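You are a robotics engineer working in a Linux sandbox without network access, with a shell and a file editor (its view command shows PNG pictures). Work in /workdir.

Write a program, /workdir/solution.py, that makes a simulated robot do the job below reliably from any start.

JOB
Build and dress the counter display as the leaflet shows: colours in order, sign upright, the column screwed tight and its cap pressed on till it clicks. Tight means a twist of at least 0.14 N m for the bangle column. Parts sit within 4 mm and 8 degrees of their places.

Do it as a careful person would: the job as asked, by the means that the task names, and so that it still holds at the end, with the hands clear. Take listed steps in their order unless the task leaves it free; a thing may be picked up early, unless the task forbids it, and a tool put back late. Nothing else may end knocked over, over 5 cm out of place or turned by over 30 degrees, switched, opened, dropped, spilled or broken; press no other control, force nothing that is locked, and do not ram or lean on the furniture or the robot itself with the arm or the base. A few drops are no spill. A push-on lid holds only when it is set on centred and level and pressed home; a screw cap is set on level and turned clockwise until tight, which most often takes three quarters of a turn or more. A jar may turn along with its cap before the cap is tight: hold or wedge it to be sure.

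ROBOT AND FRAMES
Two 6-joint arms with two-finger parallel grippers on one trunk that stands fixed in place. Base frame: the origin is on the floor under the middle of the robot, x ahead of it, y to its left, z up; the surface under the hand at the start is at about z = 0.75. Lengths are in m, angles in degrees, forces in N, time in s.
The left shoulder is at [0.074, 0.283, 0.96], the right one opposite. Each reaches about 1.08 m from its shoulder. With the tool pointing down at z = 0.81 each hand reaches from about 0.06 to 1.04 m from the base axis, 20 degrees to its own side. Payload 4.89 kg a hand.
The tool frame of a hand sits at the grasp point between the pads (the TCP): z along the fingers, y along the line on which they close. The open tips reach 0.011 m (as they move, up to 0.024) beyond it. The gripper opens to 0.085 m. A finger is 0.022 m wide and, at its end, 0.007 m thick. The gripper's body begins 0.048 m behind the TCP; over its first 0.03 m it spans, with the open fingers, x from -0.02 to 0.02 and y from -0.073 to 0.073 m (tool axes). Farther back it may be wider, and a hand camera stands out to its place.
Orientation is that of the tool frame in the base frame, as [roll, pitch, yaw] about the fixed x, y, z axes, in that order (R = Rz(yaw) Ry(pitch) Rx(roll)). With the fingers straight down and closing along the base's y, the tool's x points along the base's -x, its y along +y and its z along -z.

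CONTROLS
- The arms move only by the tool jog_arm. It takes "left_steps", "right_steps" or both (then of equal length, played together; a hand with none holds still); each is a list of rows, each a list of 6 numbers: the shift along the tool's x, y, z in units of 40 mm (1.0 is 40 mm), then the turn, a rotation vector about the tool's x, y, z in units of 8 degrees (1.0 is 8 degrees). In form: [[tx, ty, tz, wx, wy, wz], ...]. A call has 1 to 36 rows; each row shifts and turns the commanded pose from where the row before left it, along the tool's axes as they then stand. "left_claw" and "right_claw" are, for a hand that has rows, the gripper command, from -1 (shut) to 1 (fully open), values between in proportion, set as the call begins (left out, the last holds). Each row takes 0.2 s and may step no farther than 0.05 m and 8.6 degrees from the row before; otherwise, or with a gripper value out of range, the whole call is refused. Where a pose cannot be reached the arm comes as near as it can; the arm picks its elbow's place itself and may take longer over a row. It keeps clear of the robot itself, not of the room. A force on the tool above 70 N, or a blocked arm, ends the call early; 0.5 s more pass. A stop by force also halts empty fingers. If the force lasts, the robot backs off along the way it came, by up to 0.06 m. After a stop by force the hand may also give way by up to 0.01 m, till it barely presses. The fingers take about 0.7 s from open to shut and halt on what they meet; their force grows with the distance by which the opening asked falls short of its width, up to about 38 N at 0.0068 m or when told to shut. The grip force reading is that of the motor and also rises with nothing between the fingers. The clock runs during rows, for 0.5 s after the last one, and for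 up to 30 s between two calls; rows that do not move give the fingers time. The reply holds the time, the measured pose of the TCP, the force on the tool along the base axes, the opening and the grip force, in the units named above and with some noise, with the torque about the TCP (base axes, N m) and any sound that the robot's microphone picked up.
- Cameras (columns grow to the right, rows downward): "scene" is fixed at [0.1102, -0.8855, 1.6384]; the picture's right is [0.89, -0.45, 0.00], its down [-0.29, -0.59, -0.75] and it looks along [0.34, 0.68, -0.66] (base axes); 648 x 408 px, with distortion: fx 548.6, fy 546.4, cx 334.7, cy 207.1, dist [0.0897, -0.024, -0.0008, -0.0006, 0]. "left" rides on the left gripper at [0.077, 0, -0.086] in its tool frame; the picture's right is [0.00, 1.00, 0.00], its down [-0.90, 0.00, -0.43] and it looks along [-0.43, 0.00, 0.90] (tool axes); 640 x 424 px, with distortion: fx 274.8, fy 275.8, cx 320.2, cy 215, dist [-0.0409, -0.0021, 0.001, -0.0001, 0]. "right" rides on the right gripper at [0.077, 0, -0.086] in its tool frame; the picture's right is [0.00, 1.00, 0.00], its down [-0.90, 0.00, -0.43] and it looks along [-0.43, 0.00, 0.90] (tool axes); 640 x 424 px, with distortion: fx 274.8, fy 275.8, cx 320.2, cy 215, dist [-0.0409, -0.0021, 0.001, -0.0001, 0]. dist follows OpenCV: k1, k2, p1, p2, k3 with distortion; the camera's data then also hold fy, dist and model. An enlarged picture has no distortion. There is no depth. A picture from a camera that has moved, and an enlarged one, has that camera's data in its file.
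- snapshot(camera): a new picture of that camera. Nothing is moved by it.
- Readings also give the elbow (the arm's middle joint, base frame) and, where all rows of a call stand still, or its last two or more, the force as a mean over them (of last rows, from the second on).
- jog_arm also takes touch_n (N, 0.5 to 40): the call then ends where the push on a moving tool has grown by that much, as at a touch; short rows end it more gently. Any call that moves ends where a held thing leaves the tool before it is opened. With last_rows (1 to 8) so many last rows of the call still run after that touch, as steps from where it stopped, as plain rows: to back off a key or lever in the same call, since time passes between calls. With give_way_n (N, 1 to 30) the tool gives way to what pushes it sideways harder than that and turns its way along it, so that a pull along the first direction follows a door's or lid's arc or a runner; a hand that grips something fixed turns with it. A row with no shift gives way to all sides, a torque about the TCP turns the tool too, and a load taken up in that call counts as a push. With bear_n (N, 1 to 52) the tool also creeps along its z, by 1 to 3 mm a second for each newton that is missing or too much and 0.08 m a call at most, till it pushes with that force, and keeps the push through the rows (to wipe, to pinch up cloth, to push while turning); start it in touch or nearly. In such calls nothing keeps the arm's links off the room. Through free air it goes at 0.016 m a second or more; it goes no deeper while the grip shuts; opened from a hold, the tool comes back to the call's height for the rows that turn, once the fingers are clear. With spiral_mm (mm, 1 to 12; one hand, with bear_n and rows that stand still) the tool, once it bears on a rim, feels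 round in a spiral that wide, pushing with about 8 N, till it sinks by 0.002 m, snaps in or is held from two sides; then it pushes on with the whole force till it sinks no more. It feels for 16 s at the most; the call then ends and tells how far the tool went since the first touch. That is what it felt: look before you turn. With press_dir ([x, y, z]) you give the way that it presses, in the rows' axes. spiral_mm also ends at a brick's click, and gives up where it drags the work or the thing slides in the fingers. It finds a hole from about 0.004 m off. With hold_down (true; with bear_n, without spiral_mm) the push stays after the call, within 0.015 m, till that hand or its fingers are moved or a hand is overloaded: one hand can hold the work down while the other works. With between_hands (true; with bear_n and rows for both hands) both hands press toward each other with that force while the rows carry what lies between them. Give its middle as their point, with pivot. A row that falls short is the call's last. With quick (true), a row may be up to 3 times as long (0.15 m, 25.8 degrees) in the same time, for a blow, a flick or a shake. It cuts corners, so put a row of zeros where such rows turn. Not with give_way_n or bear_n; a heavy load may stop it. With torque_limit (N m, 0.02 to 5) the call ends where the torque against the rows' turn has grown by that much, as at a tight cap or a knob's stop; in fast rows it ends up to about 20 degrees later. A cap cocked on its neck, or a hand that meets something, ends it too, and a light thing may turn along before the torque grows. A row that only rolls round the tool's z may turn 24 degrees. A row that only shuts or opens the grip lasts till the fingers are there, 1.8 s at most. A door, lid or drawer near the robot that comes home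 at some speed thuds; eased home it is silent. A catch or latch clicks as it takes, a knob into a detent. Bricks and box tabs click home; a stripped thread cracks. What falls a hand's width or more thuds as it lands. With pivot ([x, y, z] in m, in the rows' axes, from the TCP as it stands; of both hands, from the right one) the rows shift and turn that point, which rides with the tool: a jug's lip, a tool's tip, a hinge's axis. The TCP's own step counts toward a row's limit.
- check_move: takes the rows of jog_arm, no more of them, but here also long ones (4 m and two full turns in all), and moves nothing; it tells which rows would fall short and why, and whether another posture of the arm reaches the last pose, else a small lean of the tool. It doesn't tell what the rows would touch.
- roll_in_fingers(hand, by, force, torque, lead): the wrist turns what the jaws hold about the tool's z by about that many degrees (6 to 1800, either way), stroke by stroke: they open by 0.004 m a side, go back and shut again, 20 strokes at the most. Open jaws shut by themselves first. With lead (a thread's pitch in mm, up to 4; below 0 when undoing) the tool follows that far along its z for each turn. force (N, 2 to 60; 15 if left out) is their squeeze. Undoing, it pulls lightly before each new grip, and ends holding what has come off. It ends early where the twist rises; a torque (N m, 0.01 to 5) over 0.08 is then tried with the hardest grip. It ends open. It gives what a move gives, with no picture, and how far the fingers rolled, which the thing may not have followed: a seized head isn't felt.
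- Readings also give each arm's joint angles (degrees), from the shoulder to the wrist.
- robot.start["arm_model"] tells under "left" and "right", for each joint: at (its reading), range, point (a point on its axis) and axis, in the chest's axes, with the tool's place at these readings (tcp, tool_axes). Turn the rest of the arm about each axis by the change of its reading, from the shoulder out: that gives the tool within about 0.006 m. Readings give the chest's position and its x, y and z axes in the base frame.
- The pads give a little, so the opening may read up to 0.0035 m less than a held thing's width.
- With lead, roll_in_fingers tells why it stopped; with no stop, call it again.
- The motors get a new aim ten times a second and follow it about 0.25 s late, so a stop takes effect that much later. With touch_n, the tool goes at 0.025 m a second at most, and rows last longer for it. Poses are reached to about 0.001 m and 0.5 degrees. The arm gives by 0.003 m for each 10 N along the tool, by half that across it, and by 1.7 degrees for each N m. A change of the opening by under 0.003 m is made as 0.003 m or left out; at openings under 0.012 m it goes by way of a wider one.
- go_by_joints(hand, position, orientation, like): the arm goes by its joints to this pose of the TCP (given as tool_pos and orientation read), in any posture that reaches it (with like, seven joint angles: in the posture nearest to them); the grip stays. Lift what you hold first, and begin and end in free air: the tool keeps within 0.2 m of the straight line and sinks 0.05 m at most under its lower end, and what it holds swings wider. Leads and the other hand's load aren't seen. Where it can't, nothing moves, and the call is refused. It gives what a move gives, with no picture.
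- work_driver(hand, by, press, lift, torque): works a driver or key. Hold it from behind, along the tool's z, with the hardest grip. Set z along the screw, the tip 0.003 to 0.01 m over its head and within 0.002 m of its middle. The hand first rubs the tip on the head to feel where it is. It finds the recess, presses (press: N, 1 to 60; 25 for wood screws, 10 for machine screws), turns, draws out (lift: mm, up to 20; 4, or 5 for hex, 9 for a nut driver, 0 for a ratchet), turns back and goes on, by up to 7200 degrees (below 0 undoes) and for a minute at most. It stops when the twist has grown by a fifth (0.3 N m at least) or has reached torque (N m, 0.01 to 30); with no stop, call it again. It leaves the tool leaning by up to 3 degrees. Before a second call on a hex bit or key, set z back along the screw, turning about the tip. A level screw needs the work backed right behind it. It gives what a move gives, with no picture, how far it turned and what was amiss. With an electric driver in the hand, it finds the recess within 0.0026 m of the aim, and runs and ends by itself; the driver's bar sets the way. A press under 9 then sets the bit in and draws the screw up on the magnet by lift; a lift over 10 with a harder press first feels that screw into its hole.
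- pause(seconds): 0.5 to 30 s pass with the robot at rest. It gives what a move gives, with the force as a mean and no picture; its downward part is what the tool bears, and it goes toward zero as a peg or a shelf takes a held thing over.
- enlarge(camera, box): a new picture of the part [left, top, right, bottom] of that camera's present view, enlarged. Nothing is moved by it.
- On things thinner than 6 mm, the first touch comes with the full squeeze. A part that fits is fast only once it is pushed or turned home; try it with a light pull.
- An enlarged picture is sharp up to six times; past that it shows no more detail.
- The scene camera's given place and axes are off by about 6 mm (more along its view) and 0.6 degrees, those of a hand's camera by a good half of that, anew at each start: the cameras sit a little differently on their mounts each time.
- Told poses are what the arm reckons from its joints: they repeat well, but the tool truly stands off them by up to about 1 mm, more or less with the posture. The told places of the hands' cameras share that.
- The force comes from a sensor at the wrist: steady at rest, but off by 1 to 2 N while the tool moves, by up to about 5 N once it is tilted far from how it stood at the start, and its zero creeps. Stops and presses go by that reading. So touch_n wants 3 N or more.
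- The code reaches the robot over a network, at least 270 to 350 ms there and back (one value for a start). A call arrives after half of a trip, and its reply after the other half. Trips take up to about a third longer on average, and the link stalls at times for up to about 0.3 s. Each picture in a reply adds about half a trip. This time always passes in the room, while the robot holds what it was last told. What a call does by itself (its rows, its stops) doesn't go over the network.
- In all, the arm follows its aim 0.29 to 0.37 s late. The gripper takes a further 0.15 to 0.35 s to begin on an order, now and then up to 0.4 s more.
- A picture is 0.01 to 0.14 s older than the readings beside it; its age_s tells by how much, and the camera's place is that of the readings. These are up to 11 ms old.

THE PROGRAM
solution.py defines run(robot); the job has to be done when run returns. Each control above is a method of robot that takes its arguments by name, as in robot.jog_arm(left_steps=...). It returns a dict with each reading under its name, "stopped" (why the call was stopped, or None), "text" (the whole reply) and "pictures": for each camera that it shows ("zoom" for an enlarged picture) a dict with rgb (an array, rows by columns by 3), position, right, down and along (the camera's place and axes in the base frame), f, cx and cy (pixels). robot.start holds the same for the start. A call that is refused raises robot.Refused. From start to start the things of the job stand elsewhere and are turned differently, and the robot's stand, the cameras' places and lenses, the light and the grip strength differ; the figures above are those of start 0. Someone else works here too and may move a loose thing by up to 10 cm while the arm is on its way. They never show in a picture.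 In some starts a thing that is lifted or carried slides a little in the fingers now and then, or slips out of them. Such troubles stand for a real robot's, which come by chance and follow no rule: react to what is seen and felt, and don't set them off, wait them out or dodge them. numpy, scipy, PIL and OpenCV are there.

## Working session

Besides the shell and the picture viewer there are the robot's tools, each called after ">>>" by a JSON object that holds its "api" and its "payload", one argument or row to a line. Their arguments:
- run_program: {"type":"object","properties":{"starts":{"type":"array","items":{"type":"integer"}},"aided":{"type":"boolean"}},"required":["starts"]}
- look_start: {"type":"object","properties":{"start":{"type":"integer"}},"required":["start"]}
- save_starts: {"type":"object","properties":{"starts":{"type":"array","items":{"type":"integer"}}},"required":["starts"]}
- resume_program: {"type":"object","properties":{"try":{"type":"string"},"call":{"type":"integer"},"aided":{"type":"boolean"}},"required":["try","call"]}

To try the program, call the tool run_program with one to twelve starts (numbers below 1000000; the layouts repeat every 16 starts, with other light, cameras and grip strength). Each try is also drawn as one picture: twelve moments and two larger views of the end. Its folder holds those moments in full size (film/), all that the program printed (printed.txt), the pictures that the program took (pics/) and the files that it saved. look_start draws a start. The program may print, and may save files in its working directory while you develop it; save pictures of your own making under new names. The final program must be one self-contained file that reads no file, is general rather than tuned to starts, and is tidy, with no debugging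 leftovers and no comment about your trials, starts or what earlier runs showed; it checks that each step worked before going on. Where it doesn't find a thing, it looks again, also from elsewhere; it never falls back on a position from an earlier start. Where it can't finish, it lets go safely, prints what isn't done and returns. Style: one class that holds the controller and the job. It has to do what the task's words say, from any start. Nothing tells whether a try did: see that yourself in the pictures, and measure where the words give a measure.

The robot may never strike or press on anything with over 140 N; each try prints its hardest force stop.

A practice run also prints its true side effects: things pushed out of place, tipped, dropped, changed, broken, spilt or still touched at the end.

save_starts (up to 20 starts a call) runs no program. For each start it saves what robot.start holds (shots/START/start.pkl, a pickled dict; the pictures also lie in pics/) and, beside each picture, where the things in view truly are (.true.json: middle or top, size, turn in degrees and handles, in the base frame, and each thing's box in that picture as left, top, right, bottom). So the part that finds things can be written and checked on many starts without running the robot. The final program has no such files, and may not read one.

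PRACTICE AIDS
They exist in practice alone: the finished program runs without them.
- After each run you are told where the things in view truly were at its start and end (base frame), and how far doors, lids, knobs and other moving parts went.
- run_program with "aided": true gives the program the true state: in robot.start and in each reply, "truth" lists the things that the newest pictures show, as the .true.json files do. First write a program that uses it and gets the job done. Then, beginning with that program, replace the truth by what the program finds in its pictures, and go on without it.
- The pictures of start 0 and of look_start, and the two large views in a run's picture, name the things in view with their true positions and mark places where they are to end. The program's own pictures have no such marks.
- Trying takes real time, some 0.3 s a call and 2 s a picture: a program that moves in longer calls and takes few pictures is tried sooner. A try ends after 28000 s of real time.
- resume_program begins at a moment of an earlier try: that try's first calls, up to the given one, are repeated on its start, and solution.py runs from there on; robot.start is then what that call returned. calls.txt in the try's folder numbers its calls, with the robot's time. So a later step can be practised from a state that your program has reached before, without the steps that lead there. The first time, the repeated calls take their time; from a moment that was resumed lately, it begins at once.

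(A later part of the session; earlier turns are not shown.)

```bash
cd /workdir && cat src/70_handle.py src/80_job.py dev_job.py build.py
```

```text
    # ------------------------------------------------------------------ keeping track of the parts

    def settle(self, part):
        """Tidies a fitted pose: a part's sides are laid level, and what lies almost flat is taken as flat."""
        axis = part.axes[:, 2] * (np.sign(part.axes[2, 2]) if part.kind in ("ring", "bangle") else 1)
        tilt = angle(axis, UP)
        if part.shape.turned:
            part.axes = about_z(np.degrees(np.arctan2(axis[1], axis[0]))) @ turn([0.0, np.radians(tilt), 0.0])
        elif part.kind == "holder" and 45 < tilt < 135:
            spin = (np.degrees(np.arctan2(part.axes[2, 1], part.axes[2, 0])) + 45) % 90 - 45
            part.axes = part.axes @ about_z(spin * (abs(spin) < 15))
        if tilt < 6:
            axes = turn(swing(axis, UP)) @ part.axes
            height = self.resting_height(part.shape, part.at[None], axes)[0]
            if abs(height - part.at[2]) < 0.0015:
                part.at, part.axes = np.r_[part.at[:2], height], axes

    def seats(self, part):
        """The poses near a part in which the display, the rack or the stand would hold it."""
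        seats = [compose(self.base, step.place) for step in self.steps if (step.kind, step.colour) == (part.kind, part.colour)]
        if part.kind == "holder" or part.kind in POSTS:
            seats += [compose(self.board, posed(hole + UP * (part.shape.size[2] / 2 - 0.012), np.eye(3))) for hole in RACK_HOLES]
        if part.kind == "sign":
            seats.append(compose(self.board, posed(SIGN_STAND + UP * part.shape.size[2] / 2, np.eye(3))))
            seats = [shifted(seat, seat.axes[:, 1] * np.clip(inward(seat, part.at)[1], -0.05, 0.05)) for seat in seats]
        return [seat for seat in seats if np.linalg.norm(seat.at - part.at) < 0.02]

    def best_fit(self, part, views):
        """The pose near a part that explains the views best; a seat, or the part's way up so far, wins a close call."""
        kind, colour = part.kind, part.colour
        fits = [(1.0, self.fit(kind, colour, part, views))]
        for seat, spin in itertools.product(self.seats(part), (0, 90) if kind == "holder" else (0,)):
            trust = (0.0005, 0.005 if kind == "sign" else 0.0005, 0.0002, 0.002, 0.002, 0.002)
            fits.append((1.1 - spin / 3000, self.fit(kind, colour, posed(seat.at, seat.axes @ about_z(spin)), views, trust=trust)))
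        if max(fit.score for _, fit in fits) < SURE:
            fits += [(0.97, fit) for other in set(family(kind)) for fit in self.fit_near(other, colour, part.at, views)]
        _, best = max(fits, key=lambda item: item[0] * item[1].score)
        if kind not in ("ring", "bangle", "sign") and best.axes[2, 2] < 0.9:
            others = itertools.product(set(family(kind)), (0, np.pi), (0, 90) if kind == "holder" else (0,))
            fits += [(0.97, self.fit(other, colour, posed(best.at, best.axes @ turn([0, flip, 0]) @ about_z(spin)), views))
                     for other, flip, spin in others]
        self.note("fits", [round(float(weight * fit.score), 2) for weight, fit in fits])
        return max(fits, key=lambda item: item[0] * item[1].score)[1]

    def inspect(self, part):
        """Looks closely at a part and updates its pose, and a post's kind; tells whether it is there."""
        for _ in range(3):
            views = self.close_views(part)
            best = self.best_fit(part, views)
            self.note("inspect", part, best, views)
            if best.score < LIKELY:
                break
            moved = np.linalg.norm(best.at - part.at)
            vars(part).update(vars(best))
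            self.settle(part)
            if moved < 0.012:
                return True
        return False

    def look_for(self, kind, colour, views):
        """Adds the likeliest part of a family that a closer look bears out; tells whether there was one."""
        for part in self.identify((family(kind) * 2)[:5], colour, views):
            self.parts.append(part)
            if self.inspect(part):
                return True
            self.parts.pop()
        return False

    def take_stock(self, views):
        """Finds all the parts that are still loose."""
        self.parts = [part for part in self.parts if part.placed]
        for kinds, colour in STOCK:
            missing = [step.kind for step in self.steps if step.kind in kinds and step.colour == colour and not step.part]
            self.parts += self.identify(missing, colour, views)

    def locate(self, kind, colour, near):
        """A loose part, freshly measured. One that has gone is sought nearby, then all over the bench."""
        skews, tried = [0, 25], []
        while True:
            loose = [part for part in self.parts if part.kind in family(kind) and part.colour == colour
                     and not part.placed and not any(part is other for other in tried)]
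            if loose:
                part = min(loose, key=lambda part: (part.kind != kind, np.linalg.norm(part.at - near)))
                if self.inspect(part):
                    tried.append(part)
                else:
                    self.parts = [other for other in self.parts if other is not part]
                    if self.look_for(kind, colour, self.views_round(part.at)):
                        tried.append(self.parts[-1])
            elif not skews:
                raise RuntimeError(f"the {colour} {kind} is not to be found")
            elif self.look_for(kind, colour, self.survey(SIDE, skews.pop(0))):
                tried.append(self.parts[-1])
            if tried and tried[-1].kind == kind:
                return tried[-1]

    def check_base(self):
        """Looks whether the base has shifted, and if so carries its pose, and all that is fitted to it, along."""
        view = self.look_from(self.active, self.base.at, [(0.3, yaw, 8) for yaw in (0, 30, -30)] + [(0.36, 0, 20)])
        if view is None:
            return
        view.screens = [part for part in self.parts if part.at[2] > BASE_TOP]
        fits = [self.refine(self.base.shape, self.base.at, self.base.axes, [view], reach, (0.02, 0.02, 1e-5, 1e-4, 1e-4, 0.2))
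                for reach in (0.003, 0.012, 0.03)]
        scores = [self.agreement(fit.shape, fit.at, fit.axes, [view]) for fit in fits]
        fit = fits[np.argmax(scores)]
        distance, degrees = apart(fit, self.base)
        self.note("base", np.round(scores, 2), np.round((fit.at - self.base.at) / MM, 2), round(degrees, 2))
        if max(scores) > LIKELY and (distance > 0.001 or degrees > 0.4):
            change = compose(fit, inverse(self.base))
            for thing in [self.base] + [part for part in self.parts if part.placed]:
                vars(thing).update(vars(compose(change, thing)))
            self.map_ground()

    def hole_offset(self, view):
        """How far the holes that a picture shows lie from where they are expected."""
        found, pixels = self.hole_pixels(view, self.base, 0.003)
        offsets = self.on_level(view, pixels[found], self.base.at[2]) - outward(self.base, HOLES[found])
        self.note("holes", np.flatnonzero(found), np.round(offsets[:, :2] / MM, 2).tolist())
        return np.median(offsets, 0) if len(offsets) > 1 else np.zeros(3)

    def measure_held(self, hand):
        """Finds how the part sits in the fingers, where it can shift and tip but stays in their plane."""
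        tool, held, part = self.pose(hand), self.held, self.held.part
        vars(part).update(vars(compose(tool, held)))
        views = [self.look(hand, part)]
        steady = self.fit(part.kind, part.colour, part, views, trust=(0.001, 0.001, 2e-5, 1e-3, 1e-3, 1e-3), frame=tool.axes)
        slid = max((self.fit(part.kind, part.colour, compose(tool, posed(held.at + [x, 0, z], turn([0, tip, 0]) @ held.axes)),
                             views, trust=(0.005, 0.001, 0.005, 1e-3, 0.2, 1e-3), frame=tool.axes)
                    for x, z, tip in ((0, 0, 0), (0.005, 0, 0), (-0.005, 0, 0), (0, 0.005, 0), (0, 0.01, 0), (0, 0, 0.2), (0, 0, -0.2))),
                   key=lambda fit: fit.score)
        fit = slid if slid.score > 1.2 * steady.score and part.kind != "sign" else steady
        seen = compose(inverse(tool), fit)
        tip = turn_vector(seen.axes @ held.axes.T) * [0, 1, 0]
        other = compose(inverse(tool), slid)
        self.note("held", part, fit, views, np.round((seen.at - held.at) / MM, 2), np.round(np.degrees(tip[1]), 1), "| steady",
                  round(steady.score, 2), "slid", round(slid.score, 2), np.round((other.at - held.at) / MM, 2),
                  np.round(np.degrees(turn_vector(other.axes @ held.axes.T)[1]), 1))
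        held.at, held.axes = seen.at * [1, 0, 1], turn(tip) @ held.axes

    # ------------------------------------------------------------------ taking and setting down

    def feel(self, hand, goal, force=6):
        """Moves slowly to a pose, or to where the hand meets something; returns how far it is short of it."""
        self.move(hand, goal, 0.002, touch_n=force)
        return np.linalg.norm(goal.at - self.pose(hand).at)

    def holding(self, hand):
        width = HANDLING[self.held.part.kind].width
        return max(width - 0.0045, width / 2) < self.opening(hand) < width + 0.0025

    def let_go(self, hand, opening):
        """Opens the fingers and draws the hand back."""
        self.set_fingers(hand, opening)
        self.held = None
        self.move(hand, backed(self.aim[hand], STAND_OFF), 0.008)

    def pick(self, part, plan):
        """Grips a part and lifts it, and tells whether it got so far."""
        hand, tool, opening = plan.hand, plan.pick.tool, plan.pick.opening
        if not self.travel(hand, backed(tool, STAND_OFF), opening):
            self.note("no way")
            return False
        view = self.look(hand, part)
        fit = self.fit(part.kind, part.colour, part, [view], trust=(0.001, 0.001, 2e-5, 1e-3, 1e-3, 1e-3))
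        self.note("last", part, fit, [view])
        if fit.score < 0.25:
            return False
        tool = shifted(tool, fit.at - part.at)
        part.at = fit.at
        reply = self.drive(hand, glide(self.aim[hand], backed(tool, 0.012), 0.005), touch_n=6)
        if reply["stopped"] or self.feel(hand, tool) > 0.003:
            self.note("blocked")
            self.move(hand, backed(tool, STAND_OFF), 0.008)
            self.take_stock(self.survey(SIDE))
            return False
        self.set_fingers(hand, max(0, HANDLING[part.kind].width - 0.01))
        self.held = compose(inverse(self.pose(hand)), compose(tool, plan.grip))
        self.held.part, self.held.at[1] = part, 0
        if not self.holding(hand):
            self.note("missed")
            self.let_go(hand, opening)
            return False
        gripped = self.aim[hand]
        if self.feel(hand, shifted(gripped, UP * 0.03), 10) > 0.005 and self.holding(hand):
            self.note("stuck")
            self.feel(hand, gripped)
            self.let_go(hand, opening)
            return False
        return True

    def deliver(self, plan, step):
        """Sets the part in the hand where the plan wants it; if it will not go in, on a free spot of the mat."""
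        hand, part = plan.hand, self.held.part
        for attempt in range(6):
            if attempt == 3:
                plan = self.plan_relief(hand, step) or plan
            if not self.holding(hand) or self.lower(plan):
                break
            self.note("again")
            self.shunned.append(plan.put.tool)
            self.move(hand, shifted(self.aim[hand], UP * 0.015), 0.005)
        vars(part).update(vars(compose(self.pose(hand), self.held)))
        if not self.holding(hand):
            self.note("lost")
            self.let_go(hand, plan.put.opening)
            self.check_base()
            self.take_stock(self.survey(SIDE))
            return
        if plan.final and part.kind == "column":
            self.screw(hand)
        self.let_go(hand, plan.put.opening)
        if plan.final and part.kind == "cap":
            self.press_cap(hand)
        if plan.final:
            self.check_base()

    def lower(self, plan):
        """Carries the part over its place and lets it down by feel; tells whether it went in."""
        hand, kind, place = plan.hand, self.held.part.kind, compose(plan.put.tool, plan.grip)
        entry = plan.final * (HANDLING[kind].entry - plan.put.drop)
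        if not (self.travel(hand, shifted(compose(place, inverse(self.held)), UP * (entry + 0.012))) and self.holding(hand)):
            return False
        if plan.final:
            place = shifted(place, self.hole_offset(self.look(hand)))
        self.measure_held(hand)
        tool = compose(place, inverse(self.held))

        def entered():
            return self.pose(hand).at[2] - tool.at[2] < entry - 0.002

        self.move(hand, shifted(tool, UP * (entry + 0.004)), 0.004)
        self.feel(hand, shifted(tool, -UP * 0.003), 5)
        self.note("seat", np.round((self.pose(hand).at - tool.at) / MM, 1))
        if not plan.final:
            return True
        if not entered() and self.holding(hand):
            self.bear(hand, [self.aim[hand]] * 3, 12, spiral_mm=3)
            self.note("spiral", np.round((self.pose(hand).at - tool.at) / MM, 1))
        elif not plan.put.drop:
            self.feel(hand, shifted(tool, -UP * 0.01), 12)
            self.note("push", np.round((self.pose(hand).at - tool.at) / MM, 1))
        return entered()

    def screw(self, hand):
        """Turns the column clockwise, in strokes that keep the hand off the sign, until it is tight."""
        part, width = self.held.part, HANDLING["column"].width
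        at, yaws = outward(self.base, STUD + UP * 0.052), np.arange(130, -131, -5)
        runs, _ = ndimage.label([self.clearance(part, [posed(at, facing(yaw))], width + 0.01) > 0.006 for yaw in yaws])
        first, *_, last = yaws[runs == np.bincount(runs)[1:].argmax() + 1][:28]
        at[:2] = part.at[:2]
        for stroke in range(30):
            self.set_fingers(hand, width + 0.01)
            self.move(hand, posed(at, self.aim[hand].axes), 0.005)
            self.move(hand, posed(at, facing(first)))
            slack = self.readings[hand + "_moment"][2]
            self.set_fingers(hand, width - 0.01)
            if self.bear(hand, glide(self.aim[hand], posed(at, facing(last)), 0.01, 4), 5, torque_limit=0.12)["stopped"]:
                for _ in range(12):
                    self.move(hand, posed(self.aim[hand].at, self.aim[hand].axes @ about_z(2)))
                    twist = self.readings[hand + "_moment"][2] - slack
                    if twist >= 0.22:
                        self.note("twist", stroke, round(twist, 2))
                        self.fastened.add("column")
                        return

    def press_cap(self, hand):
        """Presses on the middle of the cap with the shut fingers, harder each time, until it clicks."""
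        top = posed(outward(self.base, STUD + UP * (0.081 + tip_reach(0))), self.aim[hand].axes)
        self.set_fingers(hand, 0)
        self.move(hand, shifted(top, UP * 0.005), 0.005)
        self.feel(hand, shifted(top, -UP * 0.008), 5)
        self.note("cap touch", np.round((self.pose(hand).at - top.at) / MM, 1))
        for force in (40, 52):
            if not self.clicked:
                self.bear(hand, [self.aim[hand]] * 10, force)
                self.note("cap", force, self.clicked, np.round((self.pose(hand).at - top.at) / MM, 1))
        self.move(hand, shifted(top, UP * 0.03), 0.008)
        if self.clicked:
            self.fastened.add("cap")

    # ------------------------------------------------------------------ the job

    def note(self, *words):
        pass

    def sits(self, part, step):
        """Whether a part is in the place of a step."""
        seen = compose(inverse(compose(self.base, step.place)), part)
        square = part.shape.turned or abs(seen.axes[0, 0]) > np.cos(np.radians(8))
        self.note("off", np.round(seen.at / MM, 1), round(angle(seen.axes[:, 2], UP), 1))
        return np.linalg.norm(seen.at) < (0.004 if step.kind in self.fastened else 0.003) and angle(seen.axes[:, 2], UP) < 8 and square

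    def install(self, step):
        """Brings a part to its place on the display, and sees that it is there."""
        self.clicked, self.shunned = False, []
        for _ in range(10):
            part = self.locate(step.kind, step.colour, outward(self.base, step.place.at))
            if self.sits(part, step) and (step.kind in self.fastened or step.kind not in ("column", "cap")):
                vars(part).update(vars(compose(self.base, step.place)), placed=True)
                step.part = part
                return
            if step.kind in self.fastened:
                raise RuntimeError(f"the {step.kind} is fast but not in its place")
            plan = self.plan_home(part, step) or self.plan_aside(part, step)
            self.note("plan", plan and (plan.hand, plan.final, plan.grip.lean, round(plan.grip.cost, 1), round(plan.cost, 1), round(plan.pick.room / MM), round(plan.put.room / MM), plan.put.drop))
            if plan is None:
                raise RuntimeError(f"the {step.colour} {step.kind} cannot be gripped where it lies")
            if self.pick(part, plan):
                self.deliver(plan, step)
            else:
                self.shunned.append(plan.pick.tool)
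        raise RuntimeError(f"the {step.colour} {step.kind} does not go into its place")

    def prepare(self):
        """Calibrates the cameras and finds the parts."""
        self.take_stock(self.calibrate() + self.survey(("right", "left")))
import pickle,time,base64,zlib,traceback,re
np.set_printoptions(precision=2,suppress=True,linewidth=200)
ONLY=None; VERBOSE=True; HOOK=None
NAMES={'holder':'sign holder','sign':'display sign','ring':'resin ring','bangle':'small resin bangle'}
class Spy:
    def __init__(s,r,n=0): s.r=r; s.start=r.start; s.Refused=r.Refused; s.n=n; s.last=dict(r.start); s.truth=[]; s.names=set(); s.lines=[]
    def __getattr__(s,k):
        def f(**a):
            s.n+=1; rep=getattr(s.r,k)(**a); s.last.update({x:y for x,y in rep.items() if x!='pictures'})
            extra=[l for l in rep['text'].split('\n') if not re.match(r'(time_s|left_|right_|left joints|right joints|stopped in|chest|truth|It is|Picture|\s*$)',l)] if not rep.get('pictures') or k=='jog_arm' else []
            h='left' if 'left_steps' in a or a.get('hand')=='left' else 'right'
            opt={x:(np.round(y,2).tolist()) for x,y in a.items() if not x.endswith('steps') and x not in('camera','hand','box')}
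            if k not in('snapshot','enlarge'):
                s.lines.append(f"#{s.n} {k} {h} {len(a.get(h+'_steps',[]))} {opt} p={rep.get(h+'_tool_pos')} F={rep.get(h+'_force')} M={rep.get(h+'_moment')} w={rep.get(h+'_opening')} g={rep.get(h+'_gripper_force')} {(rep.get('stopped') or '')[:110]} {extra}")
            if rep.get('pictures'):
                s.truth=rep.get('truth') or []
            return rep
        return f
def strip(x):
    return x and Record(**{k:v for k,v in vars(x).items() if k!='shape'})
class Dev(DisplayBuilder):
    pics=[]
    def say(self,*w):
        line=' '.join(map(str,w)); self.robot.lines.append('   >> '+line)
        if VERBOSE: print(self.robot.n,line)
    def note(self,tag,*w):
        if w and hasattr(w[0],'kind'):
            part,fit,views=w[:3]
            T=[t for t in self.robot.truth if np.linalg.norm(np.array(t.get('centre',[9,9,9]))-fit.at)<0.012]
            t=min(T,key=lambda t:np.linalg.norm(t['centre']-fit.at),default=None)
            self.say(tag,fit.kind,fit.colour,f's{fit.score:.2f} tilt{angle(fit.axes[:,2],UP):.1f}','' if tag=='held' else f'moved{(fit.at-part.at)*1e3}',t and f"err{(fit.at-t['centre'])*1e3} t{t.get('tilt')}",*w[3:])
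            for k,v in enumerate(views):
                i=np.ascontiguousarray(v.rgb[...,::-1]).astype(np.uint8)
                self.pics.append((self.robot.n,tag,strip(fit),strip(compose(self.pose(v.hand),self.held)) if tag=='held' else strip(part),v.hand,cv2.imencode('.png',i)[1],v.lens,v.told,v.opening,t,[strip(p) for p in self.parts if p is not part]))
        else: self.say(tag,*w)
    def dump(self,k):
        return dict(k=k,n=self.robot.n,fastened=set(self.fastened),done=[next((i for i,p in enumerate(self.parts) if p is t.part),None) for t in self.steps],mount=self.mount,offset=self.offset,white=self.white,base=strip(self.base),board=strip(self.board),leaflet=strip(self.leaflet),parts=[strip(p) for p in self.parts],aim=dict(self.aim),active=self.active,arms=self.arms,frames=self.frames,chest=self.chest,readings={k:v for k,v in self.readings.items() if k not in('pictures','truth','arm_model')})
    def load(self,S):
        vars(self).update({k:v for k,v in S.items() if k not in('k','n','s','done')})
        self.steps=leaflet_steps()
        for t,i in zip(self.steps,S.get('done',[])): t.part=None if i is None else self.parts[i]
        self.leaflet.shape=SHAPES['leaflet']; self.base.shape=SHAPES['base']; self.board.shape=SHAPES['board']
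        for p in self.parts: p.shape=SHAPES[p.kind]
        self.map_ground()
        if 'aim' not in S:
            self.aim={h:self.pose(h) for h in SIDE}
            for p in self.parts: self.settle(p)
def run(robot):
    SS=pickle.loads(zlib.decompress(base64.b64decode(STATES))); out={}; t0=time.process_time()
    if 'resume' in SS:
        S=SS['resume']; r=Spy(robot,S['n']); d=Dev.__new__(Dev); d.robot=r; d.held=None; d.clicked=False; d.shunned=[]; d.load(S)
    else:
        r=Spy(robot); d=Dev(r); S=SS.get(tuple(robot.start['left_tool_pos'])+tuple(robot.start['right_tool_pos']),{})
        if S: d.load(S)
    try:
        if not S: d.prepare()
        for k,step in enumerate(d.steps):
            if k<S.get('k',0) or (ONLY and k not in ONLY): continue
            out[r.n]=d.dump(k); d.say('==== step',k,step.kind,step.colour,'call',r.n); d.install(step)
        out[r.n]=d.dump(k+1 if not ONLY else max(ONLY)+1)
        if HOOK: globals()[HOOK](d,r)
    except Exception: d.say('FAIL',traceback.format_exc()[-600:]); VERBOSE or print(traceback.format_exc()[-200:])
    finally:
        print('calls',r.n,'cpu',round(time.process_time()-t0),'time',r.last.get('time_s'))
        pickle.dump(out,open('states.pkl','wb')); pickle.dump((d.dump(0),d.pics),open('pics.pkl','wb')); open('trace.txt','w').write('\n'.join(r.lines))

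# python3 build.py [dev [NAME=expr ...] [from=runs/xxx:call]]
import glob,sys,pickle,base64,zlib
s=''.join(open(f).read() for f in sorted(glob.glob('/workdir/src/*.py')))
open('/workdir/core.py','w').write(s)
if len(sys.argv)>1:
    s+='\n'+open('/workdir/'+sys.argv[1]+'.py').read()
    S=pickle.load(open('/workdir/states.pkl','rb'))
    for a in sys.argv[2:]:
        if a.startswith('from='):
            f,c=a[5:].split(':'); S={'resume':pickle.load(open(f'/workdir/runs/{f}/states.pkl','rb'))[int(c)]}
        elif a=='fresh': S={}
        else: s+='\n'+a+'\n'
    s+='\nSTATES=%r\n'%base64.b64encode(zlib.compress(pickle.dumps(S)))
open('/workdir/solution.py','w').write(s)
```

```bash
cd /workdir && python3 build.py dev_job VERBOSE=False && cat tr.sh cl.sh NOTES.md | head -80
```

```text
#!/bin/bash
# tr.sh run [pattern]: notes of a run
grep '>>' /workdir/runs/$1/trace.txt | sed 's/   >> //; s/ None//; s/  */ /g' | grep -E "${2:-.}" | cut -c1-${3:-170}
#!/bin/bash
# cl.sh run from to : calls and notes
awk -v a=$2 -v b=$3 '/^#/{n=substr($1,2)+0} n>=a&&n<=b' /workdir/runs/$1/trace.txt | sed -E "s/\[\"(left|right) joints allow[^\"]*\"(, )?/[/; s/ jog_arm / /; s/np.float64//g; s/the commanded pose[^[]*//; s/the force on the tool changed by as much as was asked/TOUCH/; s/stopped in //; s/\((left|right) hand\)//; s/ +\[\]//; s/'//g; s/, /,/g; s/ None//; s/ \{\}//; s/(left|right)_claw: /c/; s/press_dir: \[[^]]*\]//" | cut -c1-${4:-200}
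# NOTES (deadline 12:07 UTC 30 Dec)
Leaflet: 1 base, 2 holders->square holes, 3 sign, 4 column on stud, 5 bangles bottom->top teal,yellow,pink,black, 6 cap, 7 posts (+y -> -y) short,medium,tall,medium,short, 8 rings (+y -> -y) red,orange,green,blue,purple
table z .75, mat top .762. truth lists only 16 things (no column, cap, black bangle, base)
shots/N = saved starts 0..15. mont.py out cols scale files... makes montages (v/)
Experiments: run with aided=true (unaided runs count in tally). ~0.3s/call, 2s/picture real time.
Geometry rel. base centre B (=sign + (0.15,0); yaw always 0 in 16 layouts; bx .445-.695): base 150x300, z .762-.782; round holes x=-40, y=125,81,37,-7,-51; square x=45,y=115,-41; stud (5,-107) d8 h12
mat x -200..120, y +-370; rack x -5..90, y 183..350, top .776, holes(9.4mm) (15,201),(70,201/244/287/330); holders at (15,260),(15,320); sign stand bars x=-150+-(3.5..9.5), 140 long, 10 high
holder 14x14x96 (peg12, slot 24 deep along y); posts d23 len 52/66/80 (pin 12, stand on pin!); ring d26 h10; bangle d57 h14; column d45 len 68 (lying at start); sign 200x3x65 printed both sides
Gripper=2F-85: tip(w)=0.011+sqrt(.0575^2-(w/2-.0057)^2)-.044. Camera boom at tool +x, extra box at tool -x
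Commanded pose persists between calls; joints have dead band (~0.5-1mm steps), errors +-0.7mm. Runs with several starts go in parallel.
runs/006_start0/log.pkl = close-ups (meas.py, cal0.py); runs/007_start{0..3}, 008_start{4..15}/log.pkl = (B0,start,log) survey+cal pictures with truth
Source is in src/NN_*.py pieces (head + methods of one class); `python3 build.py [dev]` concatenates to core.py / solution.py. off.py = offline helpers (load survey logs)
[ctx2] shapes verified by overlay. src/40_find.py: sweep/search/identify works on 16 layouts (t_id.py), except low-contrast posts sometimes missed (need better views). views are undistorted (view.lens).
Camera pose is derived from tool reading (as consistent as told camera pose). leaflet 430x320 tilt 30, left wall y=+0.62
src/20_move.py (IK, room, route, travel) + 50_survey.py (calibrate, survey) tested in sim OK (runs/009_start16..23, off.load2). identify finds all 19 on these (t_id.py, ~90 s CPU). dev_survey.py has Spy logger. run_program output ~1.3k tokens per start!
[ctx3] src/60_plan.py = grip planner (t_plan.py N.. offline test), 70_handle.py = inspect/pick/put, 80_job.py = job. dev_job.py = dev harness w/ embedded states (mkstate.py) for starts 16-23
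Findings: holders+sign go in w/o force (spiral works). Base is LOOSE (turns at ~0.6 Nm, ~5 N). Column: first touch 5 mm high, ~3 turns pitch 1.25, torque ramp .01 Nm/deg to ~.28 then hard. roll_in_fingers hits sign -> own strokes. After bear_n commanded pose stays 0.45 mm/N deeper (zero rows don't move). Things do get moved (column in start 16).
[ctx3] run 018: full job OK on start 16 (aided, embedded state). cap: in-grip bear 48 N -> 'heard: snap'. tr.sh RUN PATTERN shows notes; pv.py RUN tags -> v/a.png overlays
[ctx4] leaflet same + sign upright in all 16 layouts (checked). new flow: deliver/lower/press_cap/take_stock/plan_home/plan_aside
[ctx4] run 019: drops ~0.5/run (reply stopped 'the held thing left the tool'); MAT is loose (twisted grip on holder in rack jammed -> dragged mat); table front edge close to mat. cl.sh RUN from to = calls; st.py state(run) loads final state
```

>>> {"api": "run_program", "payload": {
  "starts": [17,19,20,21,22,23],
  "aided": true
}}

```text
start 17: the program ran to its end; ended at 1412 s after 574 calls; force stops 0; side effects: none; picture: runs/021_start17/film.png
truly, at the start (base frame, m): short ring post middle [0.565, 0.237, 0.79], turned -90.0 degrees; resin ring middle [0.461, 0.249, 0.767], turned 97.0 degrees; medium ring post middle [0.662, 0.243, 0.783], turned -33.0 degrees; resin ring middle [0.31, 0.294, 0.767], turned -97.0 degrees; tall ring post middle [0.401, 0.299, 0.802], turned 77.0 degrees; resin ring middle [0.281, 0.205, 0.755], turned 6.0 degrees; medium ring post middle [0.614, 0.139, 0.795], turned 172.0 degrees; resin ring middle [0.342, 0.129, 0.767], turned -161.0 degrees; short ring post middle [0.609, 0.084, 0.788], turned -131.0 degrees; resin ring middle [0.435, 0.171, 0.767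], turned -141.0 degrees; sign holder middle [0.51, 0.27, 0.812], turned -90.0 degrees; sign holder middle [0.51, 0.21, 0.812], turned -90.0 degrees; display sign middle [0.345, -0.05, 0.794], turned -90.0 degrees; small resin bangle middle [0.47, -0.36, 0.769], turned -90.0 degrees; small resin bangle middle [0.287, -0.209, 0.766], turned -84.0 degrees; small resin bangle middle [0.322, -0.328, 0.769], turned 116.0 degrees
truly, at the end (base frame, m): short ring post middle [0.454, -0.099, 0.796], turned -118.0 degrees; resin ring middle [0.454, 0.077, 0.801], turned 136.0 degrees; medium ring post middle [0.454, -0.055, 0.803], turned 12.0 degrees; resin ring middle [0.454, 0.032, 0.815], turned -48.0 degrees; tall ring post middle [0.454, -0.012, 0.81], turned 118.0 degrees; resin ring middle [0.454, -0.011, 0.829], turned 8.0 degrees; medium ring post middle [0.455, 0.032, 0.803], turned -151.0 degrees; resin ring middle [0.454, -0.057, 0.815], turned -111.0 degrees; short ring post middle [0.455, 0.077, 0.796], turned -101.0 degrees; resin ring middle [0.453, -0.099, 0.801], turned 179.0 degrees; sign holder middle [0.539, -0.09, 0.818], turned -90.0 degrees; sign holder middle [0.54, 0.066, 0.818], turned -90.0 degrees; display sign middle [0.539, -0.012, 0.876], turned 90.0 degrees; small resin bangle middle [0.499, -0.155, 0.789], turned -91.0 degrees; small resin bangle middle [0.499, -0.155, 0.803], turned -84.0 degrees; small resin bangle middle [0.499, -0.155, 0.817], turned 122.0 degrees
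calls 574 cpu 70 time 1411.4

start 19: the program ran to its end; ended at 1491 s after 598 calls; force stops 0; side effects: none; picture: runs/021_start19/film.png
truly, at the start (base frame, m): short ring post middle [0.661, 0.045, 0.788], turned 10.0 degrees; resin ring middle [0.339, -0.008, 0.763], turned 27.0 degrees; medium ring post middle [0.678, 0.285, 0.783], turned 169.0 degrees; resin ring middle [0.333, 0.271, 0.763], turned -94.0 degrees; tall ring post middle [0.635, 0.399, 0.763], turned 0.0 degrees; resin ring middle [0.337, 0.21, 0.762], turned 121.0 degrees; medium ring post middle [0.648, 0.234, 0.795], turned -13.0 degrees; resin ring middle [0.506, 0.389, 0.755], turned 5.0 degrees; short ring post middle [0.645, 0.152, 0.788], turned -3.0 degrees; resin ring middle [0.402, 0.359, 0.767], turned 69.0 degrees; sign holder middle [0.56, 0.32, 0.812], turned -90.0 degrees; sign holder middle [0.56, 0.26, 0.812], turned -90.0 degrees; display sign middle [0.395, 0.0, 0.794], turned -90.0 degrees; small resin bangle middle [0.34, -0.166, 0.767], turned 115.0 degrees; small resin bangle middle [0.369, -0.336, 0.769], turned 136.0 degrees; small resin bangle middle [0.486, -0.34, 0.769], turned -135.0 degrees
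truly, at the end (base frame, m): short ring post middle [0.504, -0.053, 0.796], turned -129.0 degrees; resin ring middle [0.504, 0.123, 0.801], turned 93.0 degrees; medium ring post middle [0.504, -0.009, 0.803], turned -143.0 degrees; resin ring middle [0.503, 0.079, 0.815], turned 145.0 degrees; tall ring post middle [0.504, 0.035, 0.81], turned 168.0 degrees; resin ring middle [0.503, 0.035, 0.829], turned -159.0 degrees; medium ring post middle [0.504, 0.079, 0.803], turned 32.0 degrees; resin ring middle [0.503, -0.008, 0.815], turned 131.0 degrees; short ring post middle [0.505, 0.123, 0.796], turned 3.0 degrees; resin ring middle [0.503, -0.053, 0.801], turned 29.0 degrees; sign holder middle [0.588, -0.044, 0.818], turned -90.0 degrees; sign holder middle [0.589, 0.112, 0.818], turned -91.0 degrees; display sign middle [0.589, 0.034, 0.876], turned 90.0 degrees; small resin bangle middle [0.548, -0.109, 0.789], turned 118.0 degrees; small resin bangle middle [0.549, -0.11, 0.803], turned 129.0 degrees; small resin bangle middle [0.548, -0.109, 0.817], turned -131.0 degrees
calls 598 cpu 77 time 1489.8

start 20: the program ran to its end; ended at 1476 s after 573 calls; force stops 0; side effects: none; picture: runs/021_start20/film.png
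truly, at the start (base frame, m): short ring post middle [0.615, 0.287, 0.79], turned -90.0 degrees; resin ring middle [0.33, 0.091, 0.755], turned 109.0 degrees; medium ring post middle [0.699, -0.136, 0.771], turned 93.0 degrees; resin ring middle [0.449, 0.341, 0.767], turned 178.0 degrees; tall ring post middle [0.508, 0.424, 0.762], turned -98.0 degrees; resin ring middle [0.351, 0.307, 0.767], turned 121.0 degrees; medium ring post middle [0.707, 0.265, 0.783], turned -94.0 degrees; resin ring middle [0.381, 0.186, 0.767], turned -135.0 degrees; short ring post middle [0.656, 0.283, 0.788], turned 34.0 degrees; resin ring middle [0.374, 0.357, 0.767], turned 52.0 degrees; sign holder middle [0.56, 0.32, 0.812], turned -90.0 degrees; sign holder middle [0.56, 0.26, 0.812], turned -90.0 degrees; display sign middle [0.395, 0.0, 0.794], turned -90.0 degrees; small resin bangle middle [0.332, -0.18, 0.765], turned -91.0 degrees; small resin bangle middle [0.439, -0.285, 0.769], turned 39.0 degrees; small resin bangle middle [0.546, -0.214, 0.769], turned 103.0 degrees
truly, at the end (base frame, m): short ring post middle [0.504, 0.121, 0.796], turned -91.0 degrees; resin ring middle [0.503, 0.121, 0.801], turned 66.0 degrees; medium ring post middle [0.499, -0.011, 0.803], turned 71.0 degrees; resin ring middle [0.501, 0.078, 0.815], turned -134.0 degrees; tall ring post middle [0.5, 0.033, 0.81], turned 32.0 degrees; resin ring middle [0.501, 0.034, 0.829], turned 121.0 degrees; medium ring post middle [0.502, 0.077, 0.803], turned -53.0 degrees; resin ring middle [0.498, -0.01, 0.815], turned -87.0 degrees; short ring post middle [0.497, -0.055, 0.796], turned 19.0 degrees; resin ring middle [0.496, -0.054, 0.801], turned 5.0 degrees; sign holder middle [0.582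, -0.048, 0.818], turned -92.0 degrees; sign holder middle [0.589, 0.107, 0.818], turned -92.0 degrees; display sign middle [0.585, 0.028, 0.876], turned -92.0 degrees; small resin bangle middle [0.541, -0.113, 0.789], turned -92.0 degrees; small resin bangle middle [0.541, -0.113, 0.803], turned 31.0 degrees; small resin bangle middle [0.541, -0.113, 0.817], turned 106.0 degrees
calls 573 cpu 93 time 1474.8

start 21: the program ran to its end; ended at 1336 s after 543 calls; force stops 0; side effects: none; picture: runs/021_start21/film.png
truly, at the start (base frame, m): short ring post middle [0.626, 0.277, 0.776], turned 129.0 degrees; resin ring middle [0.308, 0.085, 0.767], turned -36.0 degrees; medium ring post middle [0.603, 0.036, 0.795], turned -119.0 degrees; resin ring middle [0.309, 0.143, 0.767], turned 146.0 degrees; tall ring post middle [0.371, 0.262, 0.802], turned 36.0 degrees; resin ring middle [0.506, 0.383, 0.763], turned -172.0 degrees; medium ring post middle [0.613, 0.22, 0.795], turned 177.0 degrees; resin ring middle [0.395, 0.385, 0.755], turned 16.0 degrees; short ring post middle [0.51, 0.201, 0.79], turned -90.0 degrees; resin ring middle [0.408, 0.199, 0.767], turned -112.0 degrees; sign holder middle [0.51, 0.32, 0.812], turned -90.0 degrees; sign holder middle [0.51, 0.26, 0.812], turned -90.0 degrees; display sign middle [0.345, 0.0, 0.794], turned -90.0 degrees; small resin bangle middle [0.42, -0.368, 0.769], turned -18.0 degrees; small resin bangle middle [0.375, -0.215, 0.769], turned -90.0 degrees; small resin bangle middle [0.32, -0.32, 0.769], turned -76.0 degrees
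truly, at the end (base frame, m): short ring post middle [0.453, -0.052, 0.796], turned 94.0 degrees; resin ring middle [0.452, 0.125, 0.801], turned -77.0 degrees; medium ring post middle [0.453, 0.081, 0.803], turned 58.0 degrees; resin ring middle [0.453, 0.081, 0.815], turned 101.0 degrees; tall ring post middle [0.453, 0.037, 0.81], turned -15.0 degrees; resin ring middle [0.453, 0.036, 0.829], turned -161.0 degrees; medium ring post middle [0.453, -0.007, 0.803], turned 140.0 degrees; resin ring middle [0.453, -0.007, 0.815], turned 59.0 degrees; short ring post middle [0.453, 0.125, 0.796], turned -87.0 degrees; resin ring middle [0.453, -0.051, 0.801], turned -157.0 degrees; sign holder middle [0.539, -0.042, 0.818], turned -90.0 degrees; sign holder middle [0.539, 0.114, 0.818], turned -90.0 degrees; display sign middle [0.539, 0.035, 0.876], turned -90.0 degrees; small resin bangle middle [0.499, -0.108, 0.789], turned -24.0 degrees; small resin bangle middle [0.498, -0.108, 0.803], turned -98.0 degrees; small resin bangle middle [0.498, -0.107, 0.817], turned -70.0 degrees
calls 543 cpu 50 time 1335.5

start 22: the program ran to its end; ended at 1413 s after 571 calls; force stops 0; side effects: none; picture: runs/021_start22/film.png
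truly, at the start (base frame, m): short ring post middle [0.691, 0.199, 0.761], turned 94.0 degrees; resin ring middle [0.525, 0.388, 0.767], turned 76.0 degrees; medium ring post middle [0.615, 0.251, 0.797], turned -90.0 degrees; resin ring middle [0.366, 0.4, 0.767], turned -15.0 degrees; tall ring post middle [0.442, 0.44, 0.79], turned -171.0 degrees; resin ring middle [0.433, 0.37, 0.767], turned 18.0 degrees; medium ring post middle [0.685, 0.292, 0.766], turned -29.0 degrees; resin ring middle [0.36, 0.339, 0.767], turned 173.0 degrees; short ring post middle [0.56, 0.251, 0.79], turned -90.0 degrees; resin ring middle [0.35, 0.121, 0.767], turned 160.0 degrees; sign holder middle [0.56, 0.37, 0.812], turned -90.0 degrees; sign holder middle [0.56, 0.31, 0.812], turned -90.0 degrees; display sign middle [0.395, 0.05, 0.794], turned -90.0 degrees; small resin bangle middle [0.515, -0.305, 0.769], turned 92.0 degrees; small resin bangle middle [0.368, -0.167, 0.769], turned -108.0 degrees; small resin bangle middle [0.335, -0.073, 0.766], turned -3.0 degrees
truly, at the end (base frame, m): short ring post middle [0.505, -0.002, 0.796], turned -42.0 degrees; resin ring middle [0.505, 0.175, 0.801], turned 30.0 degrees; medium ring post middle [0.505, 0.131, 0.803], turned -141.0 degrees; resin ring middle [0.504, 0.131, 0.815], turned -59.0 degrees; tall ring post middle [0.505, 0.087, 0.81], turned 146.0 degrees; resin ring middle [0.504, 0.086, 0.829], turned 14.0 degrees; medium ring post middle [0.505, 0.043, 0.803], turned 103.0 degrees; resin ring middle [0.505, 0.043, 0.815], turned 121.0 degrees; short ring post middle [0.505, 0.175, 0.796], turned -86.0 degrees; resin ring middle [0.505, -0.002, 0.801], turned 115.0 degrees; sign holder middle [0.59,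 0.009, 0.818], turned -90.0 degrees; sign holder middle [0.591, 0.164, 0.818], turned -90.0 degrees; display sign middle [0.591, 0.086, 0.876], turned -90.0 degrees; small resin bangle middle [0.551, -0.057, 0.789], turned 88.0 degrees; small resin bangle middle [0.551, -0.057, 0.803], turned -114.0 degrees; small resin bangle middle [0.551, -0.057, 0.817], turned -3.0 degrees
calls 571 cpu 67 time 1411.9

start 23: the program ran to its end; ended at 1500 s after 611 calls; force stops 0; side effects: none; picture: runs/021_start23/film.png
truly, at the start (base frame, m): short ring post middle [0.807, 0.164, 0.788], turned -167.0 degrees; resin ring middle [0.561, 0.304, 0.767], turned -13.0 degrees; medium ring post middle [0.8, 0.225, 0.795], turned -107.0 degrees; resin ring middle [0.605, 0.258, 0.767], turned 48.0 degrees; tall ring post middle [0.58, 0.35, 0.802], turned 68.0 degrees; resin ring middle [0.47, 0.156, 0.755], turned 24.0 degrees; medium ring post middle [0.865, 0.278, 0.783], turned -153.0 degrees; resin ring middle [0.489, -0.082, 0.763], turned 114.0 degrees; short ring post middle [0.799, 0.091, 0.788], turned 11.0 degrees; resin ring middle [0.693, 0.385, 0.755], turned -88.0 degrees; sign holder middle [0.71, 0.32, 0.812], turned -90.0 degrees; sign holder middle [0.71, 0.26, 0.812], turned -90.0 degrees; display sign middle [0.545, 0.0, 0.794], turned -90.0 degrees; small resin bangle middle [0.5, -0.225, 0.769], turned 95.0 degrees; small resin bangle middle [0.575, -0.215, 0.769], turned -90.0 degrees; small resin bangle middle [0.517, -0.359, 0.769], turned 84.0 degrees
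truly, at the end (base frame, m): short ring post middle [0.654, -0.05, 0.796], turned -161.0 degrees; resin ring middle [0.653, 0.126, 0.801], turned -59.0 degrees; medium ring post middle [0.654, 0.082, 0.803], turned -150.0 degrees; resin ring middle [0.653, 0.082, 0.815], turned 1.0 degrees; tall ring post middle [0.654, 0.037, 0.81], turned 17.0 degrees; resin ring middle [0.653, 0.038, 0.829], turned 25.0 degrees; medium ring post middle [0.654, -0.006, 0.803], turned 167.0 degrees; resin ring middle [0.654, -0.007, 0.815], turned 80.0 degrees; short ring post middle [0.654, 0.126, 0.796], turned 152.0 degrees; resin ring middle [0.653, -0.05, 0.801], turned 144.0 degrees; sign holder middle [0.739, -0.041, 0.818], turned -90.0 degrees; sign holder middle [0.739, 0.115, 0.818], turned -90.0 degrees; display sign middle [0.74, 0.037, 0.876], turned -90.0 degrees; small resin bangle middle [0.7, -0.107, 0.789], turned 102.0 degrees; small resin bangle middle [0.699, -0.106, 0.803], turned -94.0 degrees; small resin bangle middle [0.699, -0.106, 0.817], turned 25.0 degrees
calls 611 cpu 134 time 1499.4
```

```bash
cd /workdir; for s in 17 19 20 21 22 23; do echo "--- $s"; ./tr.sh 021_start$s '====|lost|again|blocked|missed|stuck|no way|spiral|FAIL|twist|^cap [0-9]' 100 | awk '/====/{h=$3" "$4" "$5" @"$7;next}{print h": "$0}'; grep -c 'left the tool' runs/021_start$s/trace.txt; done
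```

```text
--- 17
3 column white @74: twist 8 0.23
8 cap gold @285: cap 40 True [ 0.1 0.5 -3.7]
18 ring purple @530: missed
0
--- 19
1 holder gold @25: spiral [-2.7 -1.9 1.1]
3 column white @97: twist 8 0.22
8 cap gold @315: spiral [-0.5 -3. 2.2]
8 cap gold @315: cap 40 True [ 1. 0.2 -3.3]
12 medium post @call: spiral [ 0.5 -0.7 1.2]
13 tall post @call: spiral [ 0.7 -2.9 2.3]
0
--- 20
3 column white @73: spiral [-6.8 -5.4 4.6]
3 column white @73: twist 8 0.23
8 cap gold @288: cap 40 True [-0.2 0.5 -3.6]
9 short post @call: spiral [-0. -0.2 1.1]
10 short post @call: spiral [-4.2 -1.8 -3. ]
0
--- 21
0 holder gold @0: spiral [ 1.3 -2. 17.2]
0 holder gold @0: again
3 column white @81: spiral [-0.8 -1.9 4.6]
3 column white @81: twist 8 0.22
8 cap gold @276: cap 40 True [-0.1 0.2 -4.3]
9 short post @call: spiral [-2.8 1.5 0.3]
13 tall post @call: spiral [ 2.1 -0.2 0. ]
0
--- 22
1 holder gold @25: spiral [0.3 0.1 0.5]
3 column white @73: spiral [-1.7 -1.4 4.2]
3 column white @73: twist 8 0.23
8 cap gold @269: cap 40 True [ 0.1 -0.1 -3.7]
0
--- 23
3 column white @73: twist 8 0.25
8 cap gold @287: blocked
8 cap gold @287: cap 40 True [ 1.3 0.8 -3.7]
9 short post @call: no way
11 medium post @call: spiral [ 1.1 -0.1 0.4]
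13 tall post @call: spiral [ 2.2 -1.1 0. ]
0
```

```bash
cd /workdir && ./tr.sh 021_start20 '====|^base' 100 | awk '/====/{h=$3" "$4" "$5" @"$7;next}{print h": "$0}'
```

```text
0 holder gold @0: base [0.6 0.61 0.67] [-0.58 0.35 0. ] 0.03
1 holder gold @25: base [0.56 0.57 0.62] [-0.84 0.22 0. ] 0.01
2 sign wine @49: base [0.58 0.58 0.65] [-1.36 0.21 0. ] 0.01
3 column white @73: base [0.76 0.77 0.79] [-3.58 -3.83 0. ] 1.26
4 bangle teal @174: base [0.73 0.74 0.77] [0.28 0.02 0. ] 0.06
5 bangle yellow @199: base [0.72 0.73 0.75] [0.5 0.27 0. ] 0.03
6 bangle pink @223: base [0.76 0.77 0.79] [0.32 0.04 0. ] 0.1
7 bangle black @247: base [0.76 0.75 0.77] [0.19 0.28 0. ] 0.09
8 cap gold @288: base [0.81 0.81 0.83] [0.58 0.46 0. ] 0.08
9 short post @call: base [0.73 0.73 0.75] [0.34 0.2 0. ] 0.01
10 short post @call: base [0.71 0.71 0.73] [-1.88 -1.1 0. ] 0.89
11 medium post @call: base [0.72 0.73 0.74] [-0.36 -0.45 0. ] 0.01
12 medium post @call: base [0.79 0.79 0.81] [0.23 0.16 0. ] 0.02
13 tall post @call: base [0.72 0.73 0.75] [-0.09 -0.44 0. ] 0.05
14 ring red @458: base [0.72 0.73 0.75] [-0.19 -0.04 0. ] 0.0
15 ring orange @481: base [0.71 0.71 0.73] [-0.21 -0.57 0. ] 0.07
16 ring green @504: base [0.74 0.74 0.76] [-0.18 -0.15 0. ] 0.01
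17 ring blue @527: base [0.71 0.72 0.74] [-0.22 -0.22 0. ] 0.06
18 ring purple @550: base [0.7 0.7 0.72] [ 0.2 -0.19 0. ] 0.01
```

```bash
cd /workdir && ./cl.sh 021_start20 80 100 260; echo; ./tr.sh 021_start20 '====' | sed -n '10,12p'
```

```text
#81 right 7 {touch_n: 6} p=[0.6516,-0.2153,0.8007] F=[0.1,-3.2,-0.1] M=[0.37,0.01,0.01] w=0.0632 g=0.0
#82 right 9 {touch_n: 6} p=[0.6511,-0.2237,0.7926] F=[-0.5,-3.2,-0.4] M=[0.34,-0.05,0.07] w=0.0632 g=0.0
#83 right 3 {c-0.18} p=[0.6512,-0.2237,0.7927] F=[-0.1,-3.1,-0.1] M=[0.34,-0.05,0.06] w=0.045 g=40.3
#84 right 18 {touch_n: 10} p=[0.6513,-0.2242,0.8216] F=[0.1,-3.7,-1.4] M=[0.37,0.0,-0.01] w=0.045 g=38.8
#85 right 27 p=[0.6146,-0.3189,0.8034] F=[-0.4,0.1,2.1] M=[-0.04,-0.33,-0.03] w=0.045 g=39.4
   >> held column white s0.77 tilt0.2  [ 0.   -0.71 -0.  ] 0.0 | steady 0.77 slid 0.78 [ 0.33 -0.72  0.43] 1.8
#87 right 5 p=[0.6148,-0.3189,0.7959] F=[-0.3,0.1,1.8] M=[-0.04,-0.29,-0.03] w=0.045 g=39.1
#88 right 6 {touch_n: 5} p=[0.6145,-0.3187,0.7924] F=[-0.6,0.0,3.1] M=[-0.06,-0.31,-0.04] w=0.045 g=39.3 row 5 : TOUCH;
   >> seat [0.4 0.9 0.4]
#89 right 3 {c0.48} p=[0.6145,-0.3187,0.7924] F=[-0.8,0.2,2.6] M=[-0.06,-0.35,-0.02] w=0.0632 g=0.1
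#90 right 8 p=[0.6461,-0.3186,0.8236] F=[-0.4,0.3,2.3] M=[-0.07,-0.27,-0.04] w=0.0632 g=0.1
#91 right 14 {c1.0} p=[0.588,-0.3332,0.878] F=[0.0,0.7,0.6] M=[-0.09,0.01,0.0] w=0.0853 g=0.0
#93 right 13 {c1.0} p=[0.5879,-0.3034,0.8774] F=[-0.3,-1.3,0.1] M=[0.2,-0.04,0.05] w=0.0853 g=0.1
   >> fits [0.82]
   >> inspect column white s0.82 tilt0.3 moved[ 0.82 -0.05 -0.14]
   >> off [  57.5 -212.4  -19.1] 0.0
   >> plan (right,True,0,(0.0),(0.0),12,11,(0.0))
#95 right 8 {c0.48} p=[0.6069,-0.3187,0.8425] F=[-0.8,0.1,0.8] M=[-0.01,-0.1,0.0] w=0.0632 g=0.1
   >> last column white s0.72 tilt0.0 moved[-0.26 -0.03 -0.  ]
#97 right 7 {touch_n: 6} p=[0.6069,-0.3185,0.81] F=[-0.2,0.4,0.6] M=[-0.05,-0.02,0.02] w=0.0632 g=0.0
#98 right 9 {touch_n: 6} p=[0.6073,-0.3187,0.7982] F=[0.1,0.2,0.5] M=[-0.02,0.01,0.01] w=0.0632 g=0.0
#99 right 3 {c-0.18} p=[0.6074,-0.3187,0.7984] F=[0.4,0.1,0.7] M=[-0.04,0.01,0.01] w=0.045 g=38.0
#100 right 18 {touch_n: 10} p=[0.6066,-0.3184,0.8287] F=[-0.1,0.4,-0.7] M=[-0.06,-0.01,-0.01] w=0.045 g=37.5

==== step 9 short post white call 318
==== step 10 short post white call 343
==== step 11 medium post white call 367
```

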